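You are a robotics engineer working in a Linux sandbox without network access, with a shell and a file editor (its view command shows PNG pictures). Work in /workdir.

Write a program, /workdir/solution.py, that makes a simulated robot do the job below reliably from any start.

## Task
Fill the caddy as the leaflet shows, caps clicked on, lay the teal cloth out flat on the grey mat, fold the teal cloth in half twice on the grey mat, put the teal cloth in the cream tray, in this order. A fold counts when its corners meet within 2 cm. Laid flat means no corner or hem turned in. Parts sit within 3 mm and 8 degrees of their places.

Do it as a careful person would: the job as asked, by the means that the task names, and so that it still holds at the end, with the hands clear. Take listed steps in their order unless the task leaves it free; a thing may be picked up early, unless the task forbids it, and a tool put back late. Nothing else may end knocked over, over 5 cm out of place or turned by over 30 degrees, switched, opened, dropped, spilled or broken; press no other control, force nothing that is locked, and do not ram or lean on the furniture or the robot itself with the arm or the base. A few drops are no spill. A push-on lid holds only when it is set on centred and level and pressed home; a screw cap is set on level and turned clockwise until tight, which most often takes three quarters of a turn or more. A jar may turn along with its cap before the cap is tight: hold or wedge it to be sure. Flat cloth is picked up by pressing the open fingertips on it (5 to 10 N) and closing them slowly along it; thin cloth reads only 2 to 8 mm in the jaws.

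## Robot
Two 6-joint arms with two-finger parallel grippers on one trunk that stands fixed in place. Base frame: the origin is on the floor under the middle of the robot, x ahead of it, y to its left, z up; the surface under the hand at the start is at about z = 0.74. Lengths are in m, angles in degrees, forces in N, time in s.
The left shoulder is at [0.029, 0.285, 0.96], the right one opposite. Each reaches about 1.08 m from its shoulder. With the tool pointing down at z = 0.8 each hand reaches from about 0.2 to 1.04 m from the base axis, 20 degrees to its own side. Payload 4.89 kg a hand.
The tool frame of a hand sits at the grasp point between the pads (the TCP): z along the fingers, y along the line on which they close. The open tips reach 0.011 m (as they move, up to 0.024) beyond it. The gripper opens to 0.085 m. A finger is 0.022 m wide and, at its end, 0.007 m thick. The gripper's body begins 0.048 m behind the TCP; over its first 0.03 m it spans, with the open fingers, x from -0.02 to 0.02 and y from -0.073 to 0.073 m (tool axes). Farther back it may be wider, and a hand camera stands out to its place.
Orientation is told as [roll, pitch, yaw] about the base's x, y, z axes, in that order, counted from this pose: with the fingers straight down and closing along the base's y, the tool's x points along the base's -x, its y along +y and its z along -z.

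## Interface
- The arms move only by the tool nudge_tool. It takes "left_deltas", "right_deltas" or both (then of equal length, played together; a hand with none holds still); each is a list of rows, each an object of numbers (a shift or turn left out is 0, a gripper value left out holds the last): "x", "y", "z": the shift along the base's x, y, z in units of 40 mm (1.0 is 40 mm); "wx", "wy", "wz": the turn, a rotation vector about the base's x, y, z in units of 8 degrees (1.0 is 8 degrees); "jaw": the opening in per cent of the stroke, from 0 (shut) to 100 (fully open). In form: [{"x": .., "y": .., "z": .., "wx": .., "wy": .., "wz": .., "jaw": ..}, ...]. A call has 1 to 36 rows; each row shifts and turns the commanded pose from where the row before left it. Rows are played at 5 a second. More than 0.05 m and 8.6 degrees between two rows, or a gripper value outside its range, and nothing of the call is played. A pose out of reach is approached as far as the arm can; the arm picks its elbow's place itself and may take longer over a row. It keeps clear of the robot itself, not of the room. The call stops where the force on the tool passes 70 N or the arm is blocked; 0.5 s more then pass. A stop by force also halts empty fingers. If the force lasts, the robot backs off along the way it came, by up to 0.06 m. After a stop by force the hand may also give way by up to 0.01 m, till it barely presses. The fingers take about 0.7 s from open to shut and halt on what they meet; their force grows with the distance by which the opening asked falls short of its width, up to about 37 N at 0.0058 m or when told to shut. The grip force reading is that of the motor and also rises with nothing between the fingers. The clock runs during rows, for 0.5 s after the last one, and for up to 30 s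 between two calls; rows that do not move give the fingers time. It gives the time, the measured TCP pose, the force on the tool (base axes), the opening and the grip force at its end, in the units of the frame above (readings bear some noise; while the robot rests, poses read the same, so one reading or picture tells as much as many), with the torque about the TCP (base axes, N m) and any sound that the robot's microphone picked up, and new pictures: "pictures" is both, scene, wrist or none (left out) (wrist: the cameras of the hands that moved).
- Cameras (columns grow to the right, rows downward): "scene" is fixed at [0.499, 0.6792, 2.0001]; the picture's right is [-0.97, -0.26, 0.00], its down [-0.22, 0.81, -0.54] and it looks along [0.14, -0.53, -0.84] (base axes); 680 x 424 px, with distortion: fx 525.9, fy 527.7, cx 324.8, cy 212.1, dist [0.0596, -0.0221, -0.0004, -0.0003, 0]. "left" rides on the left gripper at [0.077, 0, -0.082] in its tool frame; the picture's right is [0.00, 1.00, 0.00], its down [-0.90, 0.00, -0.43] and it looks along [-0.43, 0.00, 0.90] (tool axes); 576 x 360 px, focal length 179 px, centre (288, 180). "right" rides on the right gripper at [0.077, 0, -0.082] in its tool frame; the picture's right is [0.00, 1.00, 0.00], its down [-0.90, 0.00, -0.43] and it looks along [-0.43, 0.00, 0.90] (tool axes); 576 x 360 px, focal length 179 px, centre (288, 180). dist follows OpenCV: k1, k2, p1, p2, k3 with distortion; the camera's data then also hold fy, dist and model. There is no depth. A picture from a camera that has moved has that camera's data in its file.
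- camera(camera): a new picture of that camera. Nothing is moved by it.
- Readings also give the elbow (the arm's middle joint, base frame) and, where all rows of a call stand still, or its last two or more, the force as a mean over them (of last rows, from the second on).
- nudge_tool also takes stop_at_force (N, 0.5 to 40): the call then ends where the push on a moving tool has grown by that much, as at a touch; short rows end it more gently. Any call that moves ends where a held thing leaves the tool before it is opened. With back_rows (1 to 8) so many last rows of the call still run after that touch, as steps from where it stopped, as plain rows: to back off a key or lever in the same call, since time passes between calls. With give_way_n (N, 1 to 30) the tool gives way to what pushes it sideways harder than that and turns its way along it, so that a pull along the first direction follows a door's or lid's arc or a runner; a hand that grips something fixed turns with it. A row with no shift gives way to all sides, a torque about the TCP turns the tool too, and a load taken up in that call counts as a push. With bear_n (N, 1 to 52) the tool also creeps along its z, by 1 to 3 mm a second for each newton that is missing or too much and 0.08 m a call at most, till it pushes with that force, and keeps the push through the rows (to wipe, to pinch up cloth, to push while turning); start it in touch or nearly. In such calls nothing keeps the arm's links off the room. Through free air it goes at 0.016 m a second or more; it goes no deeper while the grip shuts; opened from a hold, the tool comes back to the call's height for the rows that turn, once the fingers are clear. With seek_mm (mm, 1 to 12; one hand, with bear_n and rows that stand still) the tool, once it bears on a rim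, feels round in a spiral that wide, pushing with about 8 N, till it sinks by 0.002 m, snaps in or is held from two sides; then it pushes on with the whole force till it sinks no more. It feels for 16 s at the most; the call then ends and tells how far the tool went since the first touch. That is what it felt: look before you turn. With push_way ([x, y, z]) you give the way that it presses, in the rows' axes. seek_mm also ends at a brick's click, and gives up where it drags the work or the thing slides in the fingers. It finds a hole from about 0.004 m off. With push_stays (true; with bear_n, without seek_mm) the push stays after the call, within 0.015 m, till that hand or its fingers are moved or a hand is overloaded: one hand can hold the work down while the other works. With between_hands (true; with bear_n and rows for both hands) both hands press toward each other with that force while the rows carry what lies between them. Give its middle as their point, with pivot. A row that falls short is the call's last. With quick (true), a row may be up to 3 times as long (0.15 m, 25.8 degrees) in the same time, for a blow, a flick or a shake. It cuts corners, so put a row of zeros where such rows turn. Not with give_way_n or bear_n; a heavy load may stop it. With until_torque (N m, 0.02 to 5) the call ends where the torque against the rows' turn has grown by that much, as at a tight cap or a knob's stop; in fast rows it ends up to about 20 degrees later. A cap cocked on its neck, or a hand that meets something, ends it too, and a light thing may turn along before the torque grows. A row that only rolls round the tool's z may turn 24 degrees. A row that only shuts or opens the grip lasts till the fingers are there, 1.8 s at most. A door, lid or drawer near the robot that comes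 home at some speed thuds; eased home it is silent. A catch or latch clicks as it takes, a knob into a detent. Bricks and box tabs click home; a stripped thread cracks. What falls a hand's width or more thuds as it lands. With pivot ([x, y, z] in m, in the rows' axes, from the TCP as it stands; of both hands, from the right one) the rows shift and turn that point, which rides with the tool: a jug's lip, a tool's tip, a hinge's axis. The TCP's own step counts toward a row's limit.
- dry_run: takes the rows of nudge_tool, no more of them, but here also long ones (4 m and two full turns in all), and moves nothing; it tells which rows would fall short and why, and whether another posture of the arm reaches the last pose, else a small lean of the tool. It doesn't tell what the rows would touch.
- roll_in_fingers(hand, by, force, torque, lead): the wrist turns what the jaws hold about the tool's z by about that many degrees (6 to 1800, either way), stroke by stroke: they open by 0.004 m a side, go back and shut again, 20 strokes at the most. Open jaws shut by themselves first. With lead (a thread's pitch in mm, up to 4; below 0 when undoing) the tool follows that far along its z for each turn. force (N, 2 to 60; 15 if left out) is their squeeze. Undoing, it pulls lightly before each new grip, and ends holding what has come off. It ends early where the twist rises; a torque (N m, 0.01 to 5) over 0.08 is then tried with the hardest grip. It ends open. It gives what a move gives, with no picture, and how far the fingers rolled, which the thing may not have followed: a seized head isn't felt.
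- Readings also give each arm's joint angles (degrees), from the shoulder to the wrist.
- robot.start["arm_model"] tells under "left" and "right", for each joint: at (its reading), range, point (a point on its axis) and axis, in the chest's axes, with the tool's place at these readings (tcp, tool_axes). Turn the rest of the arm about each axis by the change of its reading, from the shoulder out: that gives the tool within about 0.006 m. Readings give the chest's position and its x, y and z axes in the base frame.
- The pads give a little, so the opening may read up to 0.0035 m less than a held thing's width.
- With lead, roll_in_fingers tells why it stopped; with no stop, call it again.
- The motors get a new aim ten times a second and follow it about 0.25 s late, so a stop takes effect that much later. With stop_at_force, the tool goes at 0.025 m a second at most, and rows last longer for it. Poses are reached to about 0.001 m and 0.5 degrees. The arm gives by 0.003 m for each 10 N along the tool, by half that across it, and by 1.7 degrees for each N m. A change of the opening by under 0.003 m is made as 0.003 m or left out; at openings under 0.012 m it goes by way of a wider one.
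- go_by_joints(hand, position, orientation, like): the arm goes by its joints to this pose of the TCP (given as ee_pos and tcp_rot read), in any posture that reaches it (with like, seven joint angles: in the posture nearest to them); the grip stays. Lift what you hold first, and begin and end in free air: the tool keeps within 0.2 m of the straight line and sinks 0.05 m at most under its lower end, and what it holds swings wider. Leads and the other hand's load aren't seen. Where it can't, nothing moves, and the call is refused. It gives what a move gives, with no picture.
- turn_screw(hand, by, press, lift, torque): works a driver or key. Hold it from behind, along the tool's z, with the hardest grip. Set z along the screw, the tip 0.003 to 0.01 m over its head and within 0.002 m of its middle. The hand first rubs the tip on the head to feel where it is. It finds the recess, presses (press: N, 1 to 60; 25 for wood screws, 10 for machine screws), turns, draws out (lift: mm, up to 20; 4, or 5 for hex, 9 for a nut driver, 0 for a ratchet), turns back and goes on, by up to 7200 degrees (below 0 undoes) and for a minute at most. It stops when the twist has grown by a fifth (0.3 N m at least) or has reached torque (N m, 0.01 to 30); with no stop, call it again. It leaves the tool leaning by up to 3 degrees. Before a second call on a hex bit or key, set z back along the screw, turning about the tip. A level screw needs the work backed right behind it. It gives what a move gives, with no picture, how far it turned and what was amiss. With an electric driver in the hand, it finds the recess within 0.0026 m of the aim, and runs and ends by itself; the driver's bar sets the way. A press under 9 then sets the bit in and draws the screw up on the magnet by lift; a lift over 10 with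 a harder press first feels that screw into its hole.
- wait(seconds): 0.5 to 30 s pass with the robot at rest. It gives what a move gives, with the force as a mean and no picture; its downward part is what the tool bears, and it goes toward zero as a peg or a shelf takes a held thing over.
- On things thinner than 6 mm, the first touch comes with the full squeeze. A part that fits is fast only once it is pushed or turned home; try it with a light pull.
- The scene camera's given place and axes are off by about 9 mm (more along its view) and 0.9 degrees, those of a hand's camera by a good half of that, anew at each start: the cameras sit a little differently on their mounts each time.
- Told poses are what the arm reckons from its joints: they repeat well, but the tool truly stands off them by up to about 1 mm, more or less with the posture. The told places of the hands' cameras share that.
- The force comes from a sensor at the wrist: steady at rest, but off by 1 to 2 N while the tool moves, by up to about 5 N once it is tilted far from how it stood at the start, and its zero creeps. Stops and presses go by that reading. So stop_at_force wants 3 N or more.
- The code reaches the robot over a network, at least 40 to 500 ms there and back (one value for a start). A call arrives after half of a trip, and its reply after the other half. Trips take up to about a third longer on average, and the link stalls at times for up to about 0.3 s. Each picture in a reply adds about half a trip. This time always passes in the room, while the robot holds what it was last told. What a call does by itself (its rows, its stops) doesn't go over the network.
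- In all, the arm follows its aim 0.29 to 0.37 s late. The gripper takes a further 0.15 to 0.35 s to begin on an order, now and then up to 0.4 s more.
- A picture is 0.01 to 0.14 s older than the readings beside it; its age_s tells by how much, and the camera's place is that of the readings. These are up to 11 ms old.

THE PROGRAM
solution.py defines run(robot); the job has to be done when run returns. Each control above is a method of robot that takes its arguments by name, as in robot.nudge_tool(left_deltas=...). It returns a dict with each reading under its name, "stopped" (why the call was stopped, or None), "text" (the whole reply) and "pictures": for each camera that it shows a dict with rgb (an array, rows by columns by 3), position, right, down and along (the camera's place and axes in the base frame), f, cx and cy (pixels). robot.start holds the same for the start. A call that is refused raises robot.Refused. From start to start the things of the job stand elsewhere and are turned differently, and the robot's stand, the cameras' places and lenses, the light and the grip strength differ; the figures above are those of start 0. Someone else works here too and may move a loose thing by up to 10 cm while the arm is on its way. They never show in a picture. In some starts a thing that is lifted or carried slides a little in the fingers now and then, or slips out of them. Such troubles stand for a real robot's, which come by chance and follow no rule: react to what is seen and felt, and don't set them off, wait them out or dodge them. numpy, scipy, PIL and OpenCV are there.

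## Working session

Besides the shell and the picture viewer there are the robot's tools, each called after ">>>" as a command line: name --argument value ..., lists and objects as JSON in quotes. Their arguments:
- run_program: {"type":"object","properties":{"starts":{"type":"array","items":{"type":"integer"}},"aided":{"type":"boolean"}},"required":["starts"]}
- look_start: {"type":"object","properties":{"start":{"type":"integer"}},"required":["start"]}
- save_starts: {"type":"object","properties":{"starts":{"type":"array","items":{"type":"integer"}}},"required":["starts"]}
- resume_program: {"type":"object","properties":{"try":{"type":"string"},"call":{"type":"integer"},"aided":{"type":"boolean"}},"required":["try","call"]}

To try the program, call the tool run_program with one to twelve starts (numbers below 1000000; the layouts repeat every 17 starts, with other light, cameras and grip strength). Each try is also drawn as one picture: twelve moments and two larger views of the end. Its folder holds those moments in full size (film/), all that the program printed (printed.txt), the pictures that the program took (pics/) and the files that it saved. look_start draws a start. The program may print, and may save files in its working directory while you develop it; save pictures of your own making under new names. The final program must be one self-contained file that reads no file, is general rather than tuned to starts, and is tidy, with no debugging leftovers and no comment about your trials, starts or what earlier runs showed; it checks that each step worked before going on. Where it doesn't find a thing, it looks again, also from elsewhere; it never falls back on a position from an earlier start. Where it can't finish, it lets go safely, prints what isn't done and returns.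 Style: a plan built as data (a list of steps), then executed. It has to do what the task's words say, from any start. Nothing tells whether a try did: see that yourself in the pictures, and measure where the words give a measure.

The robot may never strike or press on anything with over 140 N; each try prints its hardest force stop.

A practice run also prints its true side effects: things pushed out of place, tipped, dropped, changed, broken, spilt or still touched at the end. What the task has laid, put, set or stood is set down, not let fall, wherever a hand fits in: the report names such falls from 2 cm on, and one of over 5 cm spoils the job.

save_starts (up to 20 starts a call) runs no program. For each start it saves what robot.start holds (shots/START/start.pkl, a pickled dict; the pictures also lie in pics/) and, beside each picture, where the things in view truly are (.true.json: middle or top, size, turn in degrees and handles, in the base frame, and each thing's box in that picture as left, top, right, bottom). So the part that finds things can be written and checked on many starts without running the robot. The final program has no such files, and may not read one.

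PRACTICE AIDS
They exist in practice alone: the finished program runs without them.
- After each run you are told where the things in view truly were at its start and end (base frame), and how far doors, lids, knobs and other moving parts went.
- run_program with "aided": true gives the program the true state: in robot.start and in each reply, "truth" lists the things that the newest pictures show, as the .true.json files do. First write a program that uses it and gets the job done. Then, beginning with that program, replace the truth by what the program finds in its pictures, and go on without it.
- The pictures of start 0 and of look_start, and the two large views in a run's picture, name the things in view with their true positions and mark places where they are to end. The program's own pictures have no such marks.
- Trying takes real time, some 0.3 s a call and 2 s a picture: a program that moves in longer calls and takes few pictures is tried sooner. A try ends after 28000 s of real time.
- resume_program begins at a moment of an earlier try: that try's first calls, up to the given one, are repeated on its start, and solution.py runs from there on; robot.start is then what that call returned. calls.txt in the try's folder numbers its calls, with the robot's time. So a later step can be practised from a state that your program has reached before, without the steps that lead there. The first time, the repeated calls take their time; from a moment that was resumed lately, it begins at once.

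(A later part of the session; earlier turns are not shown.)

```bash
cd /workdir && cat dev/g_cloth.py dev/h_handle.py
```

```text
# ---------------------------------------------------------------- seeing the cloth

CLOTH_SIDE = 0.295
CLOTH_Z = MAT_Z + 0.001
Tip = namedtuple("Tip", "xy inward angle hems")


class Outline:
    """The cloth's silhouette on the table, as a closed line of evenly spaced points."""
    STEP = 0.002

    def __init__(self, grid, mask):
        self.grid, self.mask = grid, mask
        self.area = mask.sum() * grid.cell ** 2
        self.centre = grid.xy[mask].mean(0)
        line = max(cv2.findContours(mask.astype(np.uint8), cv2.RETR_EXTERNAL, cv2.CHAIN_APPROX_NONE)[0], key=len)
        line = ndimage.gaussian_filter1d(grid.low + line[:, 0, ::-1] * grid.cell, 1.0, axis=0, mode="wrap")
        if cv2.contourArea(line.astype(np.float32), oriented=True) < 0:
            line = line[::-1]
        way = np.r_[0, np.cumsum(np.linalg.norm(np.diff(line, axis=0), axis=1))]
        self.points = np.column_stack([np.interp(np.arange(0, way[-1], self.STEP), way, line[:, k]) for k in (0, 1)])

    def along(self, index, length):
        return self.points[(index + int(round(length / self.STEP))) % len(self.points)]

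    def tip(self, index, length=0.03):
        xy = self.points[index]
        hems = [unit(self.along(index, s * length) - self.along(index, s * 0.004)) for s in (1, -1)]
        angle = (bearing(hems[1]) - bearing(hems[0])) % 360
        return Tip(xy, heading(bearing(hems[0]) + angle / 2), angle, hems)

    def end(self, way, slack=0.02):
        """The sharpest point among those that lie farthest this way."""
        reach = self.points @ way
        near = np.flatnonzero(reach > reach.max() - slack)
        return self.tip(min(near, key=lambda k: self.tip(k, 0.016).angle - 1500 * reach[k]))

    def corners(self):
        """The points at which the outline turns by about a right angle."""
        angles = np.array([self.tip(k, 0.024).angle for k in range(len(self.points))])
        sharpest = angles == ndimage.minimum_filter1d(angles, 25, mode="wrap")
        return [self.tip(k, 0.05) for k in np.flatnonzero(sharpest & (angles < 125))]

    def depth(self, xy):
        """How far these points lie inside the outline; below zero, outside."""
        xy = np.atleast_2d(xy)
        away = np.linalg.norm(xy[:, None] - self.points, axis=-1).min(1)
        return np.where(self.grid.read(self.mask, xy) > 0.5, away, -away)

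    def edge(self, start, way):
        """Where a ray from inside leaves the cloth."""
        ray = start + np.arange(0, 0.3, 0.0002)[:, None] * way
        return ray[np.argmax(self.grid.read(self.mask, ray) < 0.5)]

    def yaw(self, about=0.0):
        return about + wrap(cv2.minAreaRect((self.points * 1000).astype(np.float32))[2] - about, 90)


class Quad:
    """Four straight hems fitted to an outline. Its own axes u (ahead) and v (left) run from -1 to 1."""
    SIGNS = ((1, 1), (-1, 1), (-1, -1), (1, -1))

    def __init__(self, outline, about=0.0):
        axes = frame(outline.yaw(about))
        ends = [np.argmax(outline.points @ (axes @ signs)) for signs in self.SIGNS]
        lines = []
        for first, last in zip(ends, np.roll(ends, -1)):
            hem = np.roll(outline.points, -first, 0)[:max((last - first) % len(outline.points), 8)]
            hem = hem[len(hem) // 8:len(hem) - len(hem) // 8]
            line = cv2.fitLine((hem * 1000).astype(np.float32), cv2.DIST_HUBER, 1.5, 0.01, 0.01).ravel().astype(float)
            lines.append((across(line[:2]), across(line[:2]) @ line[2:] / 1000))
        self.corners = np.array([np.linalg.lstsq([a[0], b[0]], [a[1], b[1]], rcond=None)[0]
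                                 for a, b in zip(lines[-1:] + lines, lines)])
        self.centre = self.corners.mean(0)
        self.length = (dist(self.point(1, 1), self.point(-1, 1)) + dist(self.point(1, -1), self.point(-1, -1))) / 2
        self.width = (dist(self.point(1, 1), self.point(1, -1)) + dist(self.point(-1, 1), self.point(-1, -1))) / 2
        self.sides = np.linalg.norm(self.corners - np.roll(self.corners, -1, 0), axis=1)
        self.yaw = bearing(self.point(1, 0) - self.point(-1, 0))
        self.skew = abs(wrap(bearing(self.point(0, 1) - self.point(0, -1)) - self.yaw - 90))
        border = np.vstack([np.linspace(a, b, 40)[7:-7] for a, b in zip(self.corners, np.roll(self.corners, -1, 0))])
        self.ragged = np.abs(outline.depth(border)).max()
        self.lacks = -outline.depth(self.corners)

    def point(self, u, v):
        return sum((1 + u * su) * (1 + v * sv) / 4 * corner for (su, sv), corner in zip(self.SIGNS, self.corners))


def see_cloth(views, grid):
    """The outline of the largest teal patch, or None."""
    mask = (overhead(views, grid, "teal", CLOTH_Z, 12) > 0.5).astype(np.uint8)
    mask = cv2.morphologyEx(cv2.morphologyEx(mask, cv2.MORPH_OPEN, disc(1.5)), cv2.MORPH_CLOSE, disc(0.003 / grid.cell))
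    labels, _ = ndimage.label(mask)
    mask = labels == 1 + np.argmax(np.bincount(labels.ravel(), minlength=2)[1:])
    if mask.sum() * grid.cell ** 2 < 0.001:
        return None
    hidden = ~np.any([view.sees(grid.pixels(view, CLOTH_Z)) for view in views], 0)
    hull = cv2.fillConvexPoly(np.zeros(mask.shape, np.uint8), cv2.convexHull(cv2.findNonZero(mask.astype(np.uint8))), 1)
    outline = Outline(grid, ndimage.binary_fill_holes(mask | (hull & cv2.dilate(hidden.astype(np.uint8), disc(3)) > 0)))
    outline.views = views  #DEV
    return outline


def around(xy, reach=0.3):
    return Grid(xy - reach, xy + reach, 0.001)


def show(name, outline, marks=(), middle=None, reach=0.23):  #DEV
    middle = outline.centre if middle is None else middle  #DEV
    grid = Grid(middle - reach, middle + reach, reach / 200)  #DEV
    total, count = 0, 0  #DEV
    for view in outline.views:  #DEV
        pixels = grid.pixels(view, CLOTH_Z); w = view.sees(pixels)[..., None] + 1e-6 * view.sample(pixels, np.ones_like(view.clear))[..., None]; w = w / np.linalg.norm(lifted(grid.xy, CLOTH_Z) - view.origin, axis=-1)[..., None] ** 12  #DEV
        total, count = total + view.sample(pixels) * w, count + w  #DEV
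    image = np.clip(total / (count + 1e-9), 0, 255).astype(np.uint8)[:400, :400][::-1, ::-1, ::-1].copy()  #DEV
    dot = lambda xy: tuple(399 - int(v) for v in np.round(grid.index(xy))[::-1])  #DEV
    for p in outline.points[::3]: cv2.circle(image, dot(p), 0, (0, 255, 255))  #DEV
    for p in marks: cv2.circle(image, dot(p), 3, (0, 0, 255), -1)  #DEV
    t = getattr(globals().get('SPY'), 'truth', {}).get('teal cloth')  #DEV
    for k, p in enumerate(t['own_corners'] if t else []):  #DEV
        cv2.circle(image, dot(p[:2]), 4, (255, 0, 255), 1); cv2.putText(image, str(k), dot(np.array(p[:2]) + [0, .008]), 0, .4, (255, 0, 255))  #DEV
    if t:  #DEV
        c = np.array(t['own_corners']); d = [int(1000 * dist(c[i], c[j])) for i, j in ((0, 1), (1, 2), (2, 3), (3, 0), (0, 2), (1, 3))]  #DEV
        cv2.putText(image, f"{t['lies_open']} {d}", (2, 394), 0, .5, (255, 255, 0), 1)  #DEV
        note('TRUE', name, round(outline.area, 4), t['lies_open'], d, np.round((c[:, 2] - MAT_Z) * 1000).astype(int), t['top_z'])  #DEV
    keep(name, image)  #DEV


# ---------------------------------------------------------------- handling the cloth

PINCH_FORCE = 8
EMPTY_GAP = 0.0007
LOW_TRAVEL_Z = 0.86


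class Lost(Exception):
    """The cloth isn't in the fingers, or doesn't lie as it should."""


def closing_along(way, about=0.0):
    """The yaw nearest to the given one at which the fingers close along this direction."""
    return about + wrap(bearing(way) - 90 - about, 180)


def tips_over(place, hand, xy, height, axes, gap=0.0):
    """The pose with the lowest edge of the finger tips so high over this point of the mat."""
    def tcp(tool):
        return at(xy, MAT_Z + height) - tip_reach(gap) * tool[:, 2] + 0.011 * abs(tool[2, 0]) * UP

    leant = axes
    for _ in range(2):
        leant = place.rig.leaning(hand, [tcp(leant), tcp(leant) + 0.03 * UP], axes, level=height < 0.05)
    return Pose(tcp(leant), leant)


def tips_of(rig, hand):
    """Where the finger tips are; their height counts from the mat."""
    return rig.position(hand) + tip_reach(rig.gap(hand)) * rig.axes(hand)[:, 2] - MAT_Z * UP


def clear_of_caddy(place, xy, yaw):
    """Whether a hand that is turned so can pinch there without touching what stands in the caddy."""
    return all(clearance(xy, yaw, behind, size, spot, radius) > 0.006 for underside, behind, size in hand_boxes(0.0, 0.03, 0)
               for spot, radius, top in obstacles(place, None) if top > underside)


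def rise(place, hands, height, step=0.02, still=0):
    rig = place.rig
    rig.shift(step, still, **{hand: Pose(rig.position(hand) + height * UP) for hand in hands})


def press_on(place, grips, gap, force, clear=0.006, **options):
    """Sets the open finger tips of one or both hands on the cloth. A grip is a point and the tool's axes."""
    rig = place.rig
    low = {hand: tips_over(place, hand, xy, clear, axes, gap) for hand, (xy, axes) in grips.items()}
    place.fly(LOW_TRAVEL_Z, **{hand: Pose(pose.position + 0.03 * UP, pose.axes, gap) for hand, pose in low.items()})
    if any(dist(rig.position(hand), pose.position) > 0.04 for hand, pose in low.items()):
        raise Lost("the hand doesn't get to the cloth")
    rig.shift(0.015, 1, **low)
    rig.play({hand: [{}] * 5 for hand in grips}, bear_n=force, push_way=DOWNWARD, **options)


def lift_grip(place, hands):
    """Shuts the fingers and lifts them off the mat. Gives the hands that hold cloth."""
    rig = place.rig
    rig.set_gap(**{hand: 0.0 for hand in hands})
    rig.shift(0.008, 2, **{hand: Pose(rig.position(hand) + 0.016 * UP, gap=0.0) for hand in hands})
    note('gaps', {h: (rig.gap(h), rig.reply[h + '_grasp_force']) for h in hands})  #DEV
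    return [hand for hand in hands if rig.gap(hand) > EMPTY_GAP]


def pinch(place, grips, gap, clear=0.006, force=PINCH_FORCE):
    """Gathers the cloth under the finger tips and lifts it a little. Gives the hands that hold it."""
    rig = place.rig
    press_on(place, grips, gap, force, clear)
    for _ in range(4):
        now = max(0.013, *map(rig.gap, grips))
        rows = [{"jaw": float(100 * g / STROKE)} for g in np.linspace(now, 0.013, 2 + int(max(now - 0.02, 0) / 0.006))[1:]]
        if rig.play({hand: rows for hand in grips}, bear_n=force, push_way=DOWNWARD):
            break
    return lift_grip(place, grips)


def scoop(place, hand, edge, out, axes, travel):
    """Takes all layers at a point of the cloth's edge: the outer finger slides in along the mat and pushes them up
    against the inner one. Hand and jaws take short turns, so that this one doesn't shift the top layer."""
    rig, gap = place.rig, travel + 0.004
    closing = axes[:, 1] * np.sign(axes[:2, 1] @ out)

    def tcp(opening, height):
        pad = at(edge + (opening - travel) * out, MAT_Z + height + 0.007 * abs(axes[2, 1]) + 0.011 * abs(axes[2, 0]))
        return pad - closing * opening / 2 - tip_reach(opening) * axes[:, 2]

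    place.fly(LOW_TRAVEL_Z, **{hand: Pose(tcp(gap, 0.035), axes, gap)})
    rig.shift(0.015, 2, **{hand: Pose(tcp(gap, 0.006), axes)})
    if dist(rig.position(hand), tcp(gap, 0.006)) > 0.006:
        raise Lost("the hand doesn't get to the cloth")
    rig.play({hand: [{}] * 5}, bear_n=PINCH_FORCE, push_way=DOWNWARD)
    height, path = rig.position(hand)[2] - tcp(gap, 0.0)[2], []
    for opening in np.arange(gap - 0.004, 0.0155, -0.004):
        path += [Pose(tcp(opening + 0.002, height)), Pose(None, None, opening)]
    rig.go(hand, *path, Pose(tcp(0.012, height)), bear_n=PINCH_FORCE, push_way=DOWNWARD)
    return bool(lift_grip(place, [hand]))


def carry(place, *stations, step=ROW_SHIFT, still=0):
    """Takes hands that hold the cloth through stations, each a pose per hand, and makes sure that they still do."""
    rig = place.rig
    for poses in stations:
        rig.shift(step, still, **poses)
        if any(rig.gap(hand) < EMPTY_GAP for hand in poses):
            raise Lost("the cloth slipped from the fingers")
        if any(dist(rig.position(hand), pose.position) > 0.02 for hand, pose in poses.items()):
            raise Lost("the hand is held up")


def sweep(place, stations, step=ROW_SHIFT, still=0):
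    """Like carry, but without a halt at the stations."""
    rig = place.rig
    if not rig.move(step, still, **{hand: [poses[hand] for poses in stations] for hand in stations[0]}):
        carry(place, stations[-1], step=step, still=still)
    if any(rig.gap(hand) < EMPTY_GAP for hand in stations[0]):
        raise Lost("the cloth slipped from the fingers")


def release(place, *hands, gap=0.035):
    rig = place.rig
    rig.set_gap(**{hand: gap for hand in hands})
    rig.shift(0.02, **{hand: Pose(rig.position(hand) - 0.05 * rig.axes(hand)[:, 2]) for hand in hands})


def abreast(place, middle, angle, width, height, axes):
    """Both hands side by side, facing this way, with their finger tips so far apart."""
    return {hand: tips_over(place, hand, middle + SIDE[hand] * width / 2 * heading(angle + 90), height, axes[hand])
            for hand in HANDS}


def aside(place, hand):
    return place.hover(hand, place.spot(-0.12, 0.33 * SIDE[hand]), 0.95)


def look_at_cloth(place, hand, xy, z=0.93):
    outline = see_cloth([place.look_from(hand, place.hover(hand, xy + [0.04, 0.0], z), z)], around(xy))
    if outline is None:
        raise Lost("the cloth isn't where it was laid")
    return outline


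def overview(place):
    """The cloth's outline, seen by both hands from over the mat, or else from over the rest of the table."""
    rig, views = place.rig, []
    for ahead, out, z in ((-0.06, 0.11, 1.0), (0.04, 0.3, 1.05), (-0.12, 0.42, 1.05)):
        place.fly(still=2, **{hand: place.hover(hand, place.spot(ahead, out * SIDE[hand]), z) for hand in HANDS})
        views += [rig.look(hand) for hand in HANDS]
        outline = see_cloth(views, place.grid(0.003))
        if outline:
            return see_cloth(views, around(outline.centre))
    raise Failed("the teal cloth is not to be seen on the table")


def on_mat(place, points, margin=0.0):
    return bool(np.all(np.abs((points - place.mat.centre) @ frame(place.mat.yaw)) < MAT_SIDE / 2 + margin))
```

```bash
cd /workdir && cat dev/i_spread.py
```

```text
# ---------------------------------------------------------------- spreading the cloth

LANE = -0.09
FLAT_AHEAD = -0.02
ALONG_HEM, OFF_HEM = 0.042, 0.022
DIAGONAL = CLOTH_SIDE * 2 ** 0.5


def take_tip(place, hand, tip, along, yaw=0.0, clear=0.008):
    """Pinches the cloth a little way in from a point of its outline: at a corner, on the hem that runs most this way."""
    hem, other_hem = sorted(tip.hems, key=lambda h: -h @ along)
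    for more, force in ((0.0, 8), (0.008, 10), (0.014, 12)):
        if 70 < tip.angle < 125:
            xy, way = tip.xy + (ALONG_HEM + more / 2) * hem + OFF_HEM * other_hem, hem
        else:
            xy, way = tip.xy + (0.045 + more / 2) * tip.inward, tip.inward
        usual = closing_along(way, yaw - 20 * SIDE[hand])
        turned = next((y for y in (usual, wrap(usual + 180), 0.0) if clear_of_caddy(place, xy, y)), -90.0)
        if pinch(place, {hand: (xy, down(turned))}, 0.048 + more, clear, force):
            return
    raise Lost("the cloth can't be pinched up")


def put_down(place, hand):
    rig = place.rig
    rig.shift(0.025, **{hand: tips_over(place, hand, tips_of(rig, hand), 0.012, down(rig.yaw(hand)))})
    release(place, hand)


def trail(place, hand):
    """Lets the cloth hang from the hand and drags it down along the mat: its lowest corner comes to lie last."""
    rig, side, other = place.rig, SIDE[hand], OTHER[hand]
    axes = down(rig.yaw(hand))

    def over(left, height):
        return {hand: tips_over(place, hand, place.spot(LANE, 0.03 + left * side), height, axes)}

    place.fly(**{other: aside(place, other)})
    here = tips_of(rig, hand)
    carry(place, {hand: tips_over(place, hand, here, max(here[2], 0.2), axes)}, over(-0.1, 0.42), still=2)
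    carry(place, over(-0.14, 0.37), over(0.17, 0.08), over(0.22, 0.07), step=0.03)
    return look_at_cloth(place, other, place.spot(LANE, -0.06 * side), 0.91)


def take_diagonal(place, hand, doubtful=False):
    """From one hold anywhere, goes from corner to corner till the hands hold two opposite ones. Gives their distance.

    A doubtful first hold is given up in any case."""
    rig = place.rig
    for count in range(8):
        outline, other = trail(place, hand), OTHER[hand]
        tip = outline.end(-SIDE[hand] * heading(place.mat.yaw + 90))
        length = dist(at(tip.xy, 0), tips_of(rig, hand))
        note('trail', round(length, 3), round(tip.angle), held(place))  #DEV
        show('trail', outline, [tip.xy], place.spot(LANE, 0.03))  #DEV
        if doubtful or length < 0.275:
            put_down(place, hand)
            place.fly(**{hand: aside(place, hand)})
        take_tip(place, other, tip, (-1) ** count * heading(place.mat.yaw))
        if not doubtful and length >= 0.275:
            width = stretch(place, {each: down(rig.yaw(each)) for each in HANDS}, 0.25, DIAGONAL - 0.045)
            if width > 0.28:
                return width
            release(place, hand, gap=0.06)
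        hand, doubtful = other, False
    raise Lost("the cloth doesn't hang out to its length")


def stretch(place, axes, height, most):
    """Lifts the cloth with both hands and draws them apart till it is taut. Gives the width at which it just is."""
    rig, middle = place.rig, place.spot(-0.03, 0.0)
    left, right = (tips_of(rig, hand)[:2] for hand in HANDS)
    width = max(0.17, min(dist(left, right), most) - 0.03)
    askew, stations = wrap(bearing(left - right) - 90 - place.mat.yaw), []
    for share in np.linspace(0, 1, 2 + int(abs(askew) / 25)):
        angle = (1 - share) * askew
        tools = {hand: turn(share * rig.twist(rig.axes(hand), axes[hand])) @ rig.axes(hand) for hand in HANDS}
        stations.append(abreast(place, (1 - share) * (left + right) / 2 + share * middle, place.mat.yaw + angle,
                                np.interp(abs(angle), [30, 60], [width, max(width, dist(left, right))]),
                                np.interp(share, [0, 1], [0.14 - 0.06 * (abs(askew) > 45), height]), tools))
    carry(place, *stations, step=0.03, still=2)

    def pull():
        return (rig.force("right") - rig.force("left"))[:2] @ heading(place.mat.yaw + 90) / 2

    slack = pull()
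    while width < most:
        width += 0.012
        carry(place, abreast(place, middle, place.mat.yaw, width, height, axes), still=3)
        if pull() - slack > 0.9:
            break
    note('stretch', round(width, 3), round(pull() - slack, 1), round(slack, 1), held(place))  #DEV
    return width - 0.008 - 0.004 * (pull() - slack)


def drag_down(place, axes, width, way):
    """Lays what hangs from both hands by drawing it toward the robot as they sink; way lists (ahead, height)."""
    carry(place, *(abreast(place, place.spot(ahead, 0.0), place.mat.yaw, width, height, axes) for ahead, height in way),
          step=0.025)


def take_neighbours(place, width):
    """From two opposite corners, lays a triangle and moves the right hand to its point."""
    rig = place.rig
    axes = {hand: down(rig.yaw(hand)) for hand in HANDS}
    drag_down(place, axes, width, ((0.09, 0.24), (0.09, 0.21), (-0.1, 0.05), (-0.15, 0.014)))
    release(place, "right")
    outline = look_at_cloth(place, "right", place.spot(-0.03, -0.03))
    tip = outline.end(heading(place.mat.yaw))
    show('triangle', outline, [tip.xy], place.spot(-.02, 0))  #DEV
    take_tip(place, "right", tip, -heading(place.mat.yaw + 90), yaw=65)


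def whole_hems(place, outline, flaw):
    """Pairs of grips near two corners that a whole hem joins, for both hands to reach; the best first.

    Corners that are held come to lie best, so a hem that ends at the flaw, if one is given, goes before the others."""
    corners, found = [tip for tip in outline.corners() if 65 < tip.angle < 115], []
    for left in corners:
        for right in corners:
            way, length = unit(left.xy - right.xy), dist(left.xy, right.xy)
            askew = abs(wrap(bearing(way) - place.mat.yaw - 90))
            if not (CLOTH_SIDE - 0.03 < length < CLOTH_SIDE + 0.015 and askew < 100):
                continue
            grips, bent = {}, np.abs(outline.depth(np.linspace(left.xy, right.xy, 30))).max()
            for hand, tip in zip(HANDS, (left, right)):
                hem, other_hem = sorted(tip.hems, key=lambda h: -SIDE[hand] * h @ way)
                xy = tip.xy + ALONG_HEM * hem + OFF_HEM * other_hem
                yaw = closing_along(hem, np.clip(bearing(way) - 90 - 90 * SIDE[hand], -70, 70))
                behind_other_hand = other_hem @ heading(place.mat.yaw) > 0.7
                grips[hand] = (xy, down(yaw, 20 * behind_other_hand * np.sign(other_hem @ heading(yaw)) * heading(yaw)))
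                tool = tips_over(place, hand, xy, 0.0, grips[hand][1]).axes
                if not (tool[2, 2] < -0.85 and abs(tool[2, 1]) < 0.05 and place.table.covers(tip.xy, -0.005)
                        and clear_of_caddy(place, xy, yaw)):
                    bent = np.inf
            if bent < 0.025:
                flaws = abs(left.angle - 90) + abs(right.angle - 90) + 1000 * (bent + abs(length - CLOTH_SIDE))
                turned_over = (outline.centre - left.xy) @ across(way) > 0
                leaves_flaw = flaw is not None and min(dist(flaw, left.xy), dist(flaw, right.xy)) > 0.06
                found.append((flaws + askew / 9 + 25 * turned_over + 50 * leaves_flaw, grips))
    return [grips for _, grips in sorted(found, key=lambda f: f[0])]


def pinch_both(place, grips, gap):
    """Pinches with both hands; one that gets nothing tries again farther in, wider and harder."""
    inward, empty = unit(grips["right"][0] - grips["left"][0]), HANDS
    for count in range(3):
        tries = {hand: (grips[hand][0] + 0.003 * count * SIDE[hand] * inward, grips[hand][1]) for hand in empty}
        holding = pinch(place, tries, gap + 0.006 * count, force=PINCH_FORCE + 2 * count)
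        empty = [hand for hand in empty if hand not in holding]
        if not empty:
            return
    raise Lost("the cloth can't be pinched up")


def far_hem_grips(place, outline):
    """Places inside the hem that lies farthest ahead, to draw the cloth by, and the length of that hem."""
    left, right = (outline.end(heading(place.mat.yaw + 45 * SIDE[hand]), 0.008).xy for hand in HANDS)
    way, length = unit(left - right), dist(left, right)
    middle = outline.edge((left + right) / 2 + 0.05 * across(way), -across(way)) + 0.04 * across(way)
    middle = max((middle, (left + right) / 2 + 0.04 * across(way)), key=lambda xy: xy @ across(way))
    half = max(length / 2 - 0.05, 0.088)
    return {hand: (middle + SIDE[hand] * half * way, down(closing_along(way))) for hand in HANDS}, length


def draw_onto_mat(place, grips, hem_length):
    """With both hands pressing on the cloth, slides it square onto the mat and draws its far hem straight."""
    rig = place.rig
    slack = CLOTH_SIDE - hem_length
    width = dist(grips["left"][0], grips["right"][0]) + (slack if 0 < slack < 0.04 else 0.0)
    goal = {hand: tips_over(place, hand, place.spot(FLAT_AHEAD + CLOTH_SIDE / 2 - 0.04, SIDE[hand] * width / 2), 0.0,
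                            down(place.mat.yaw), rig.gap(hand)) for hand in HANDS}
    for _ in range(3):
        if rig.move(0.01, 1, dict(bear_n=9, push_way=DOWNWARD), **goal) or not rig.felt_leave():
            break
    rise(place, HANDS, 0.04)


def lay_over_edge(place):
    """Lays the cloth down with its held hem just beyond the table's edge, where that falls straight by its own weight,
    and slides it back onto the mat. False if too little of it lay on the table: the left hand then still holds it."""
    rig, edge = place.rig, place.table.low[0]
    askew = wrap(bearing(tips_of(rig, "left") - tips_of(rig, "right")) - place.mat.yaw - 90)
    axes = {hand: down(rig.yaw(hand) - askew) for hand in HANDS}
    width = stretch(place, axes, 0.31, CLOTH_SIDE - 0.03)
    drag_down(place, axes, width, ((edge + 0.29, 0.3), (edge + 0.29, 0.26), (edge + 0.07, 0.045), (edge - 0.03, 0.012)))
    rig.set_gap(right=0.04)
    rise(place, ["right"], 0.06)
    outline = look_at_cloth(place, "right", place.spot(edge + 0.09, -0.05), 0.95)
    grips, hem_length = far_hem_grips(place, outline)
    depth = min((xy - place.spot(edge, 0.0)) @ heading(place.mat.yaw) for xy, _ in grips.values())
    note('edge', round(depth, 3), round(hem_length, 3))  #DEV
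    show('edge', outline, [g[0] for g in grips.values()], place.spot(-.06, 0))  #DEV
    if depth < 0.1 or hem_length < 0.17 or outline.depth([xy for xy, _ in grips.values()]).min() < 0.005:
        carry(place, {"left": tips_over(place, "left", tips_of(rig, "left"), 0.06, axes["left"])})
        return False
    press_on(place, {"right": grips["right"]}, 0.07, 6, push_stays=True)
    rig.set_gap(left=0.04)
    rise(place, ["left"], 0.06)
    press_on(place, {"left": grips["left"]}, 0.07, 6)
    draw_onto_mat(place, grips, hem_length)
    return True


def tauten(place, quad):
    """Presses on two opposite corners and draws them apart by as much as they lack; then the other two."""
    rig = place.rig
    for ahead in (1, -1):
        ends = {hand: quad.point(ahead * SIDE[hand], SIDE[hand]) for hand in HANDS}
        way, slack = unit(ends["left"] - ends["right"]), DIAGONAL - dist(*ends.values())
        grips = {hand: (xy - SIDE[hand] * 0.06 * way, down(closing_along(across(way)))) for hand, xy in ends.items()}
        press_on(place, grips, 0.05, 8)
        out = at(way * np.clip(slack / 2 + 0.003, 0.003, 0.02), 0.0)
        rig.move(0.003, 2, dict(bear_n=8, push_way=DOWNWARD),
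                 **{hand: Pose(rig.position(hand) + SIDE[hand] * out) for hand in HANDS})
        rise(place, HANDS, 0.04)


def far_curls(place, quad):
    """How high the two far corners curl up: seen at a slant, they then reach beyond the far hem."""
    ahead = heading(quad.yaw)
    place.fly(0.83, 2, **{hand: place.hover(hand, quad.point(-0.25, 0.85 * SIDE[hand]), 0.83, quad.yaw, lean=25 * ahead)
                          for hand in HANDS})
    curls = {}
    for hand in HANDS:
        view, corner = place.rig.look(hand), quad.point(1, SIDE[hand])
        grid = around(corner, 0.07)
        teal = view.sample(grid.pixels(view, CLOTH_Z), view.colour("teal")) > 0.5
        teal = cv2.morphologyEx(teal.astype(np.uint8), cv2.MORPH_OPEN, disc(1.5)) > 0
        curls[hand] = np.max((grid.xy[teal] - corner) @ ahead, initial=0.0) / 1.8
        c = truth(); note('curl', hand, round(1000 * curls[hand], 1), round(1000 * (c[np.argmin(np.linalg.norm(c[:, :2] - corner, axis=1)), 2] - MAT_Z)))  #DEV
    wide(place, 'curl')  #DEV
    return curls


def lay_out(place, outline, flaw, setbacks):
    """Picks the cloth up as it lies and lays it out anew; after each setback in a row, by another hold."""
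    hems = whole_hems(place, outline, flaw) if outline.area > 0.6 * CLOTH_SIDE ** 2 else []
    if setbacks < len(hems):
        grips = hems[setbacks]
        show('hem', outline, [g[0] for g in grips.values()], place.spot(-.02, 0)); note('hem', [bearing(g[1][:, 1]) - 90 for g in grips.values()])  #DEV
        pinch_both(place, grips, 0.048)
    else:
        hand = "left" if (outline.centre - place.mat.centre) @ heading(place.mat.yaw + 90) > -0.03 else "right"
        place.fly(**{OTHER[hand]: aside(place, OTHER[hand])})
        if outline.area < 0.5 * CLOTH_SIDE ** 2:
            outline = look_at_cloth(place, hand, outline.centre)
        tip = outline.end(heading(place.mat.yaw + (30 + 70 * ((setbacks - len(hems)) % 3)) * SIDE[hand]))
        show('heap', outline, [tip.xy])  #DEV
        take_tip(place, hand, tip, -heading(place.mat.yaw), clear=0.012)
        take_neighbours(place, take_diagonal(place, hand))
    for _ in range(3):
        if lay_over_edge(place):
            return
        take_neighbours(place, take_diagonal(place, "left", doubtful=True))
    raise Lost("the cloth doesn't hang open")


def let_cloth_go(place):
    """Sets down on the mat whatever the hands still hold of the cloth."""
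    rig = place.rig
    holding = [hand for hand in HANDS if EMPTY_GAP < rig.gap(hand) < 0.012]
    for hand in HANDS:
        if hand not in holding:
            place.fly(**{hand: aside(place, hand)})
    if holding:
        for height in (0.2, 0.02):
            rig.shift(0.03, **{hand: tips_over(place, hand, place.spot(-0.03, 0.18 * SIDE[hand] * (len(holding) - 1) / 2),
                                               height, down(rig.yaw(hand))) for hand in holding})
        release(place, *holding)


def lay_flat(place):
    """Lays the cloth out, and again from a better hold, till all its four hems show straight and at full length."""
    tautened, laid, setbacks = False, 0, 0
    for _ in range(24):
        outline = overview(place)
        quad, share = Quad(outline, place.mat.yaw), outline.area / CLOTH_SIDE ** 2
        note('quad', quad.sides, round(quad.ragged, 4), quad.lacks, round(quad.skew, 1), round(quad.yaw), quad.centre - place.mat.centre)  #DEV
        show('laid', outline, quad.corners, place.spot(-.02, 0))  #DEV
        short, lenience = CLOTH_SIDE - quad.sides.min(), 0.001 * np.clip(laid - 1, 0, 4)
        flaw = quad.corners[np.argmin(np.linalg.norm(quad.corners - quad.centre, axis=1) - quad.lacks)]
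        nearly = share > 0.97 and short < 0.016 and on_mat(place, outline.points, 0.02)
        if nearly and not tautened:
            curls = far_curls(place, quad)
            for hand in HANDS:
                if curls[hand] > (0.009 if hand == opener(place) else 0.016) + 2 * lenience:
                    nearly, flaw = False, quad.point(1, SIDE[hand])
        uneven = max(short, quad.ragged + 0.001, quad.lacks.max() - 0.001)
        if nearly and uneven < (0.009 + lenience if tautened else 0.006) and on_mat(place, outline.points, 0.003):
            return
        try:
            tautened = nearly and not tautened
            if tautened:
                note('TAUTEN')  #DEV
                tauten(place, quad)
            else:
                lay_out(place, outline, flaw if share > 0.93 else None, setbacks + (laid % 3 == 0 < laid))
                laid, setbacks = laid + 1, 0
        except Lost as trouble:
            note('LOST', trouble)  #DEV
            setbacks += 1
            let_cloth_go(place)
    raise Failed("the cloth doesn't come to lie flat")
```

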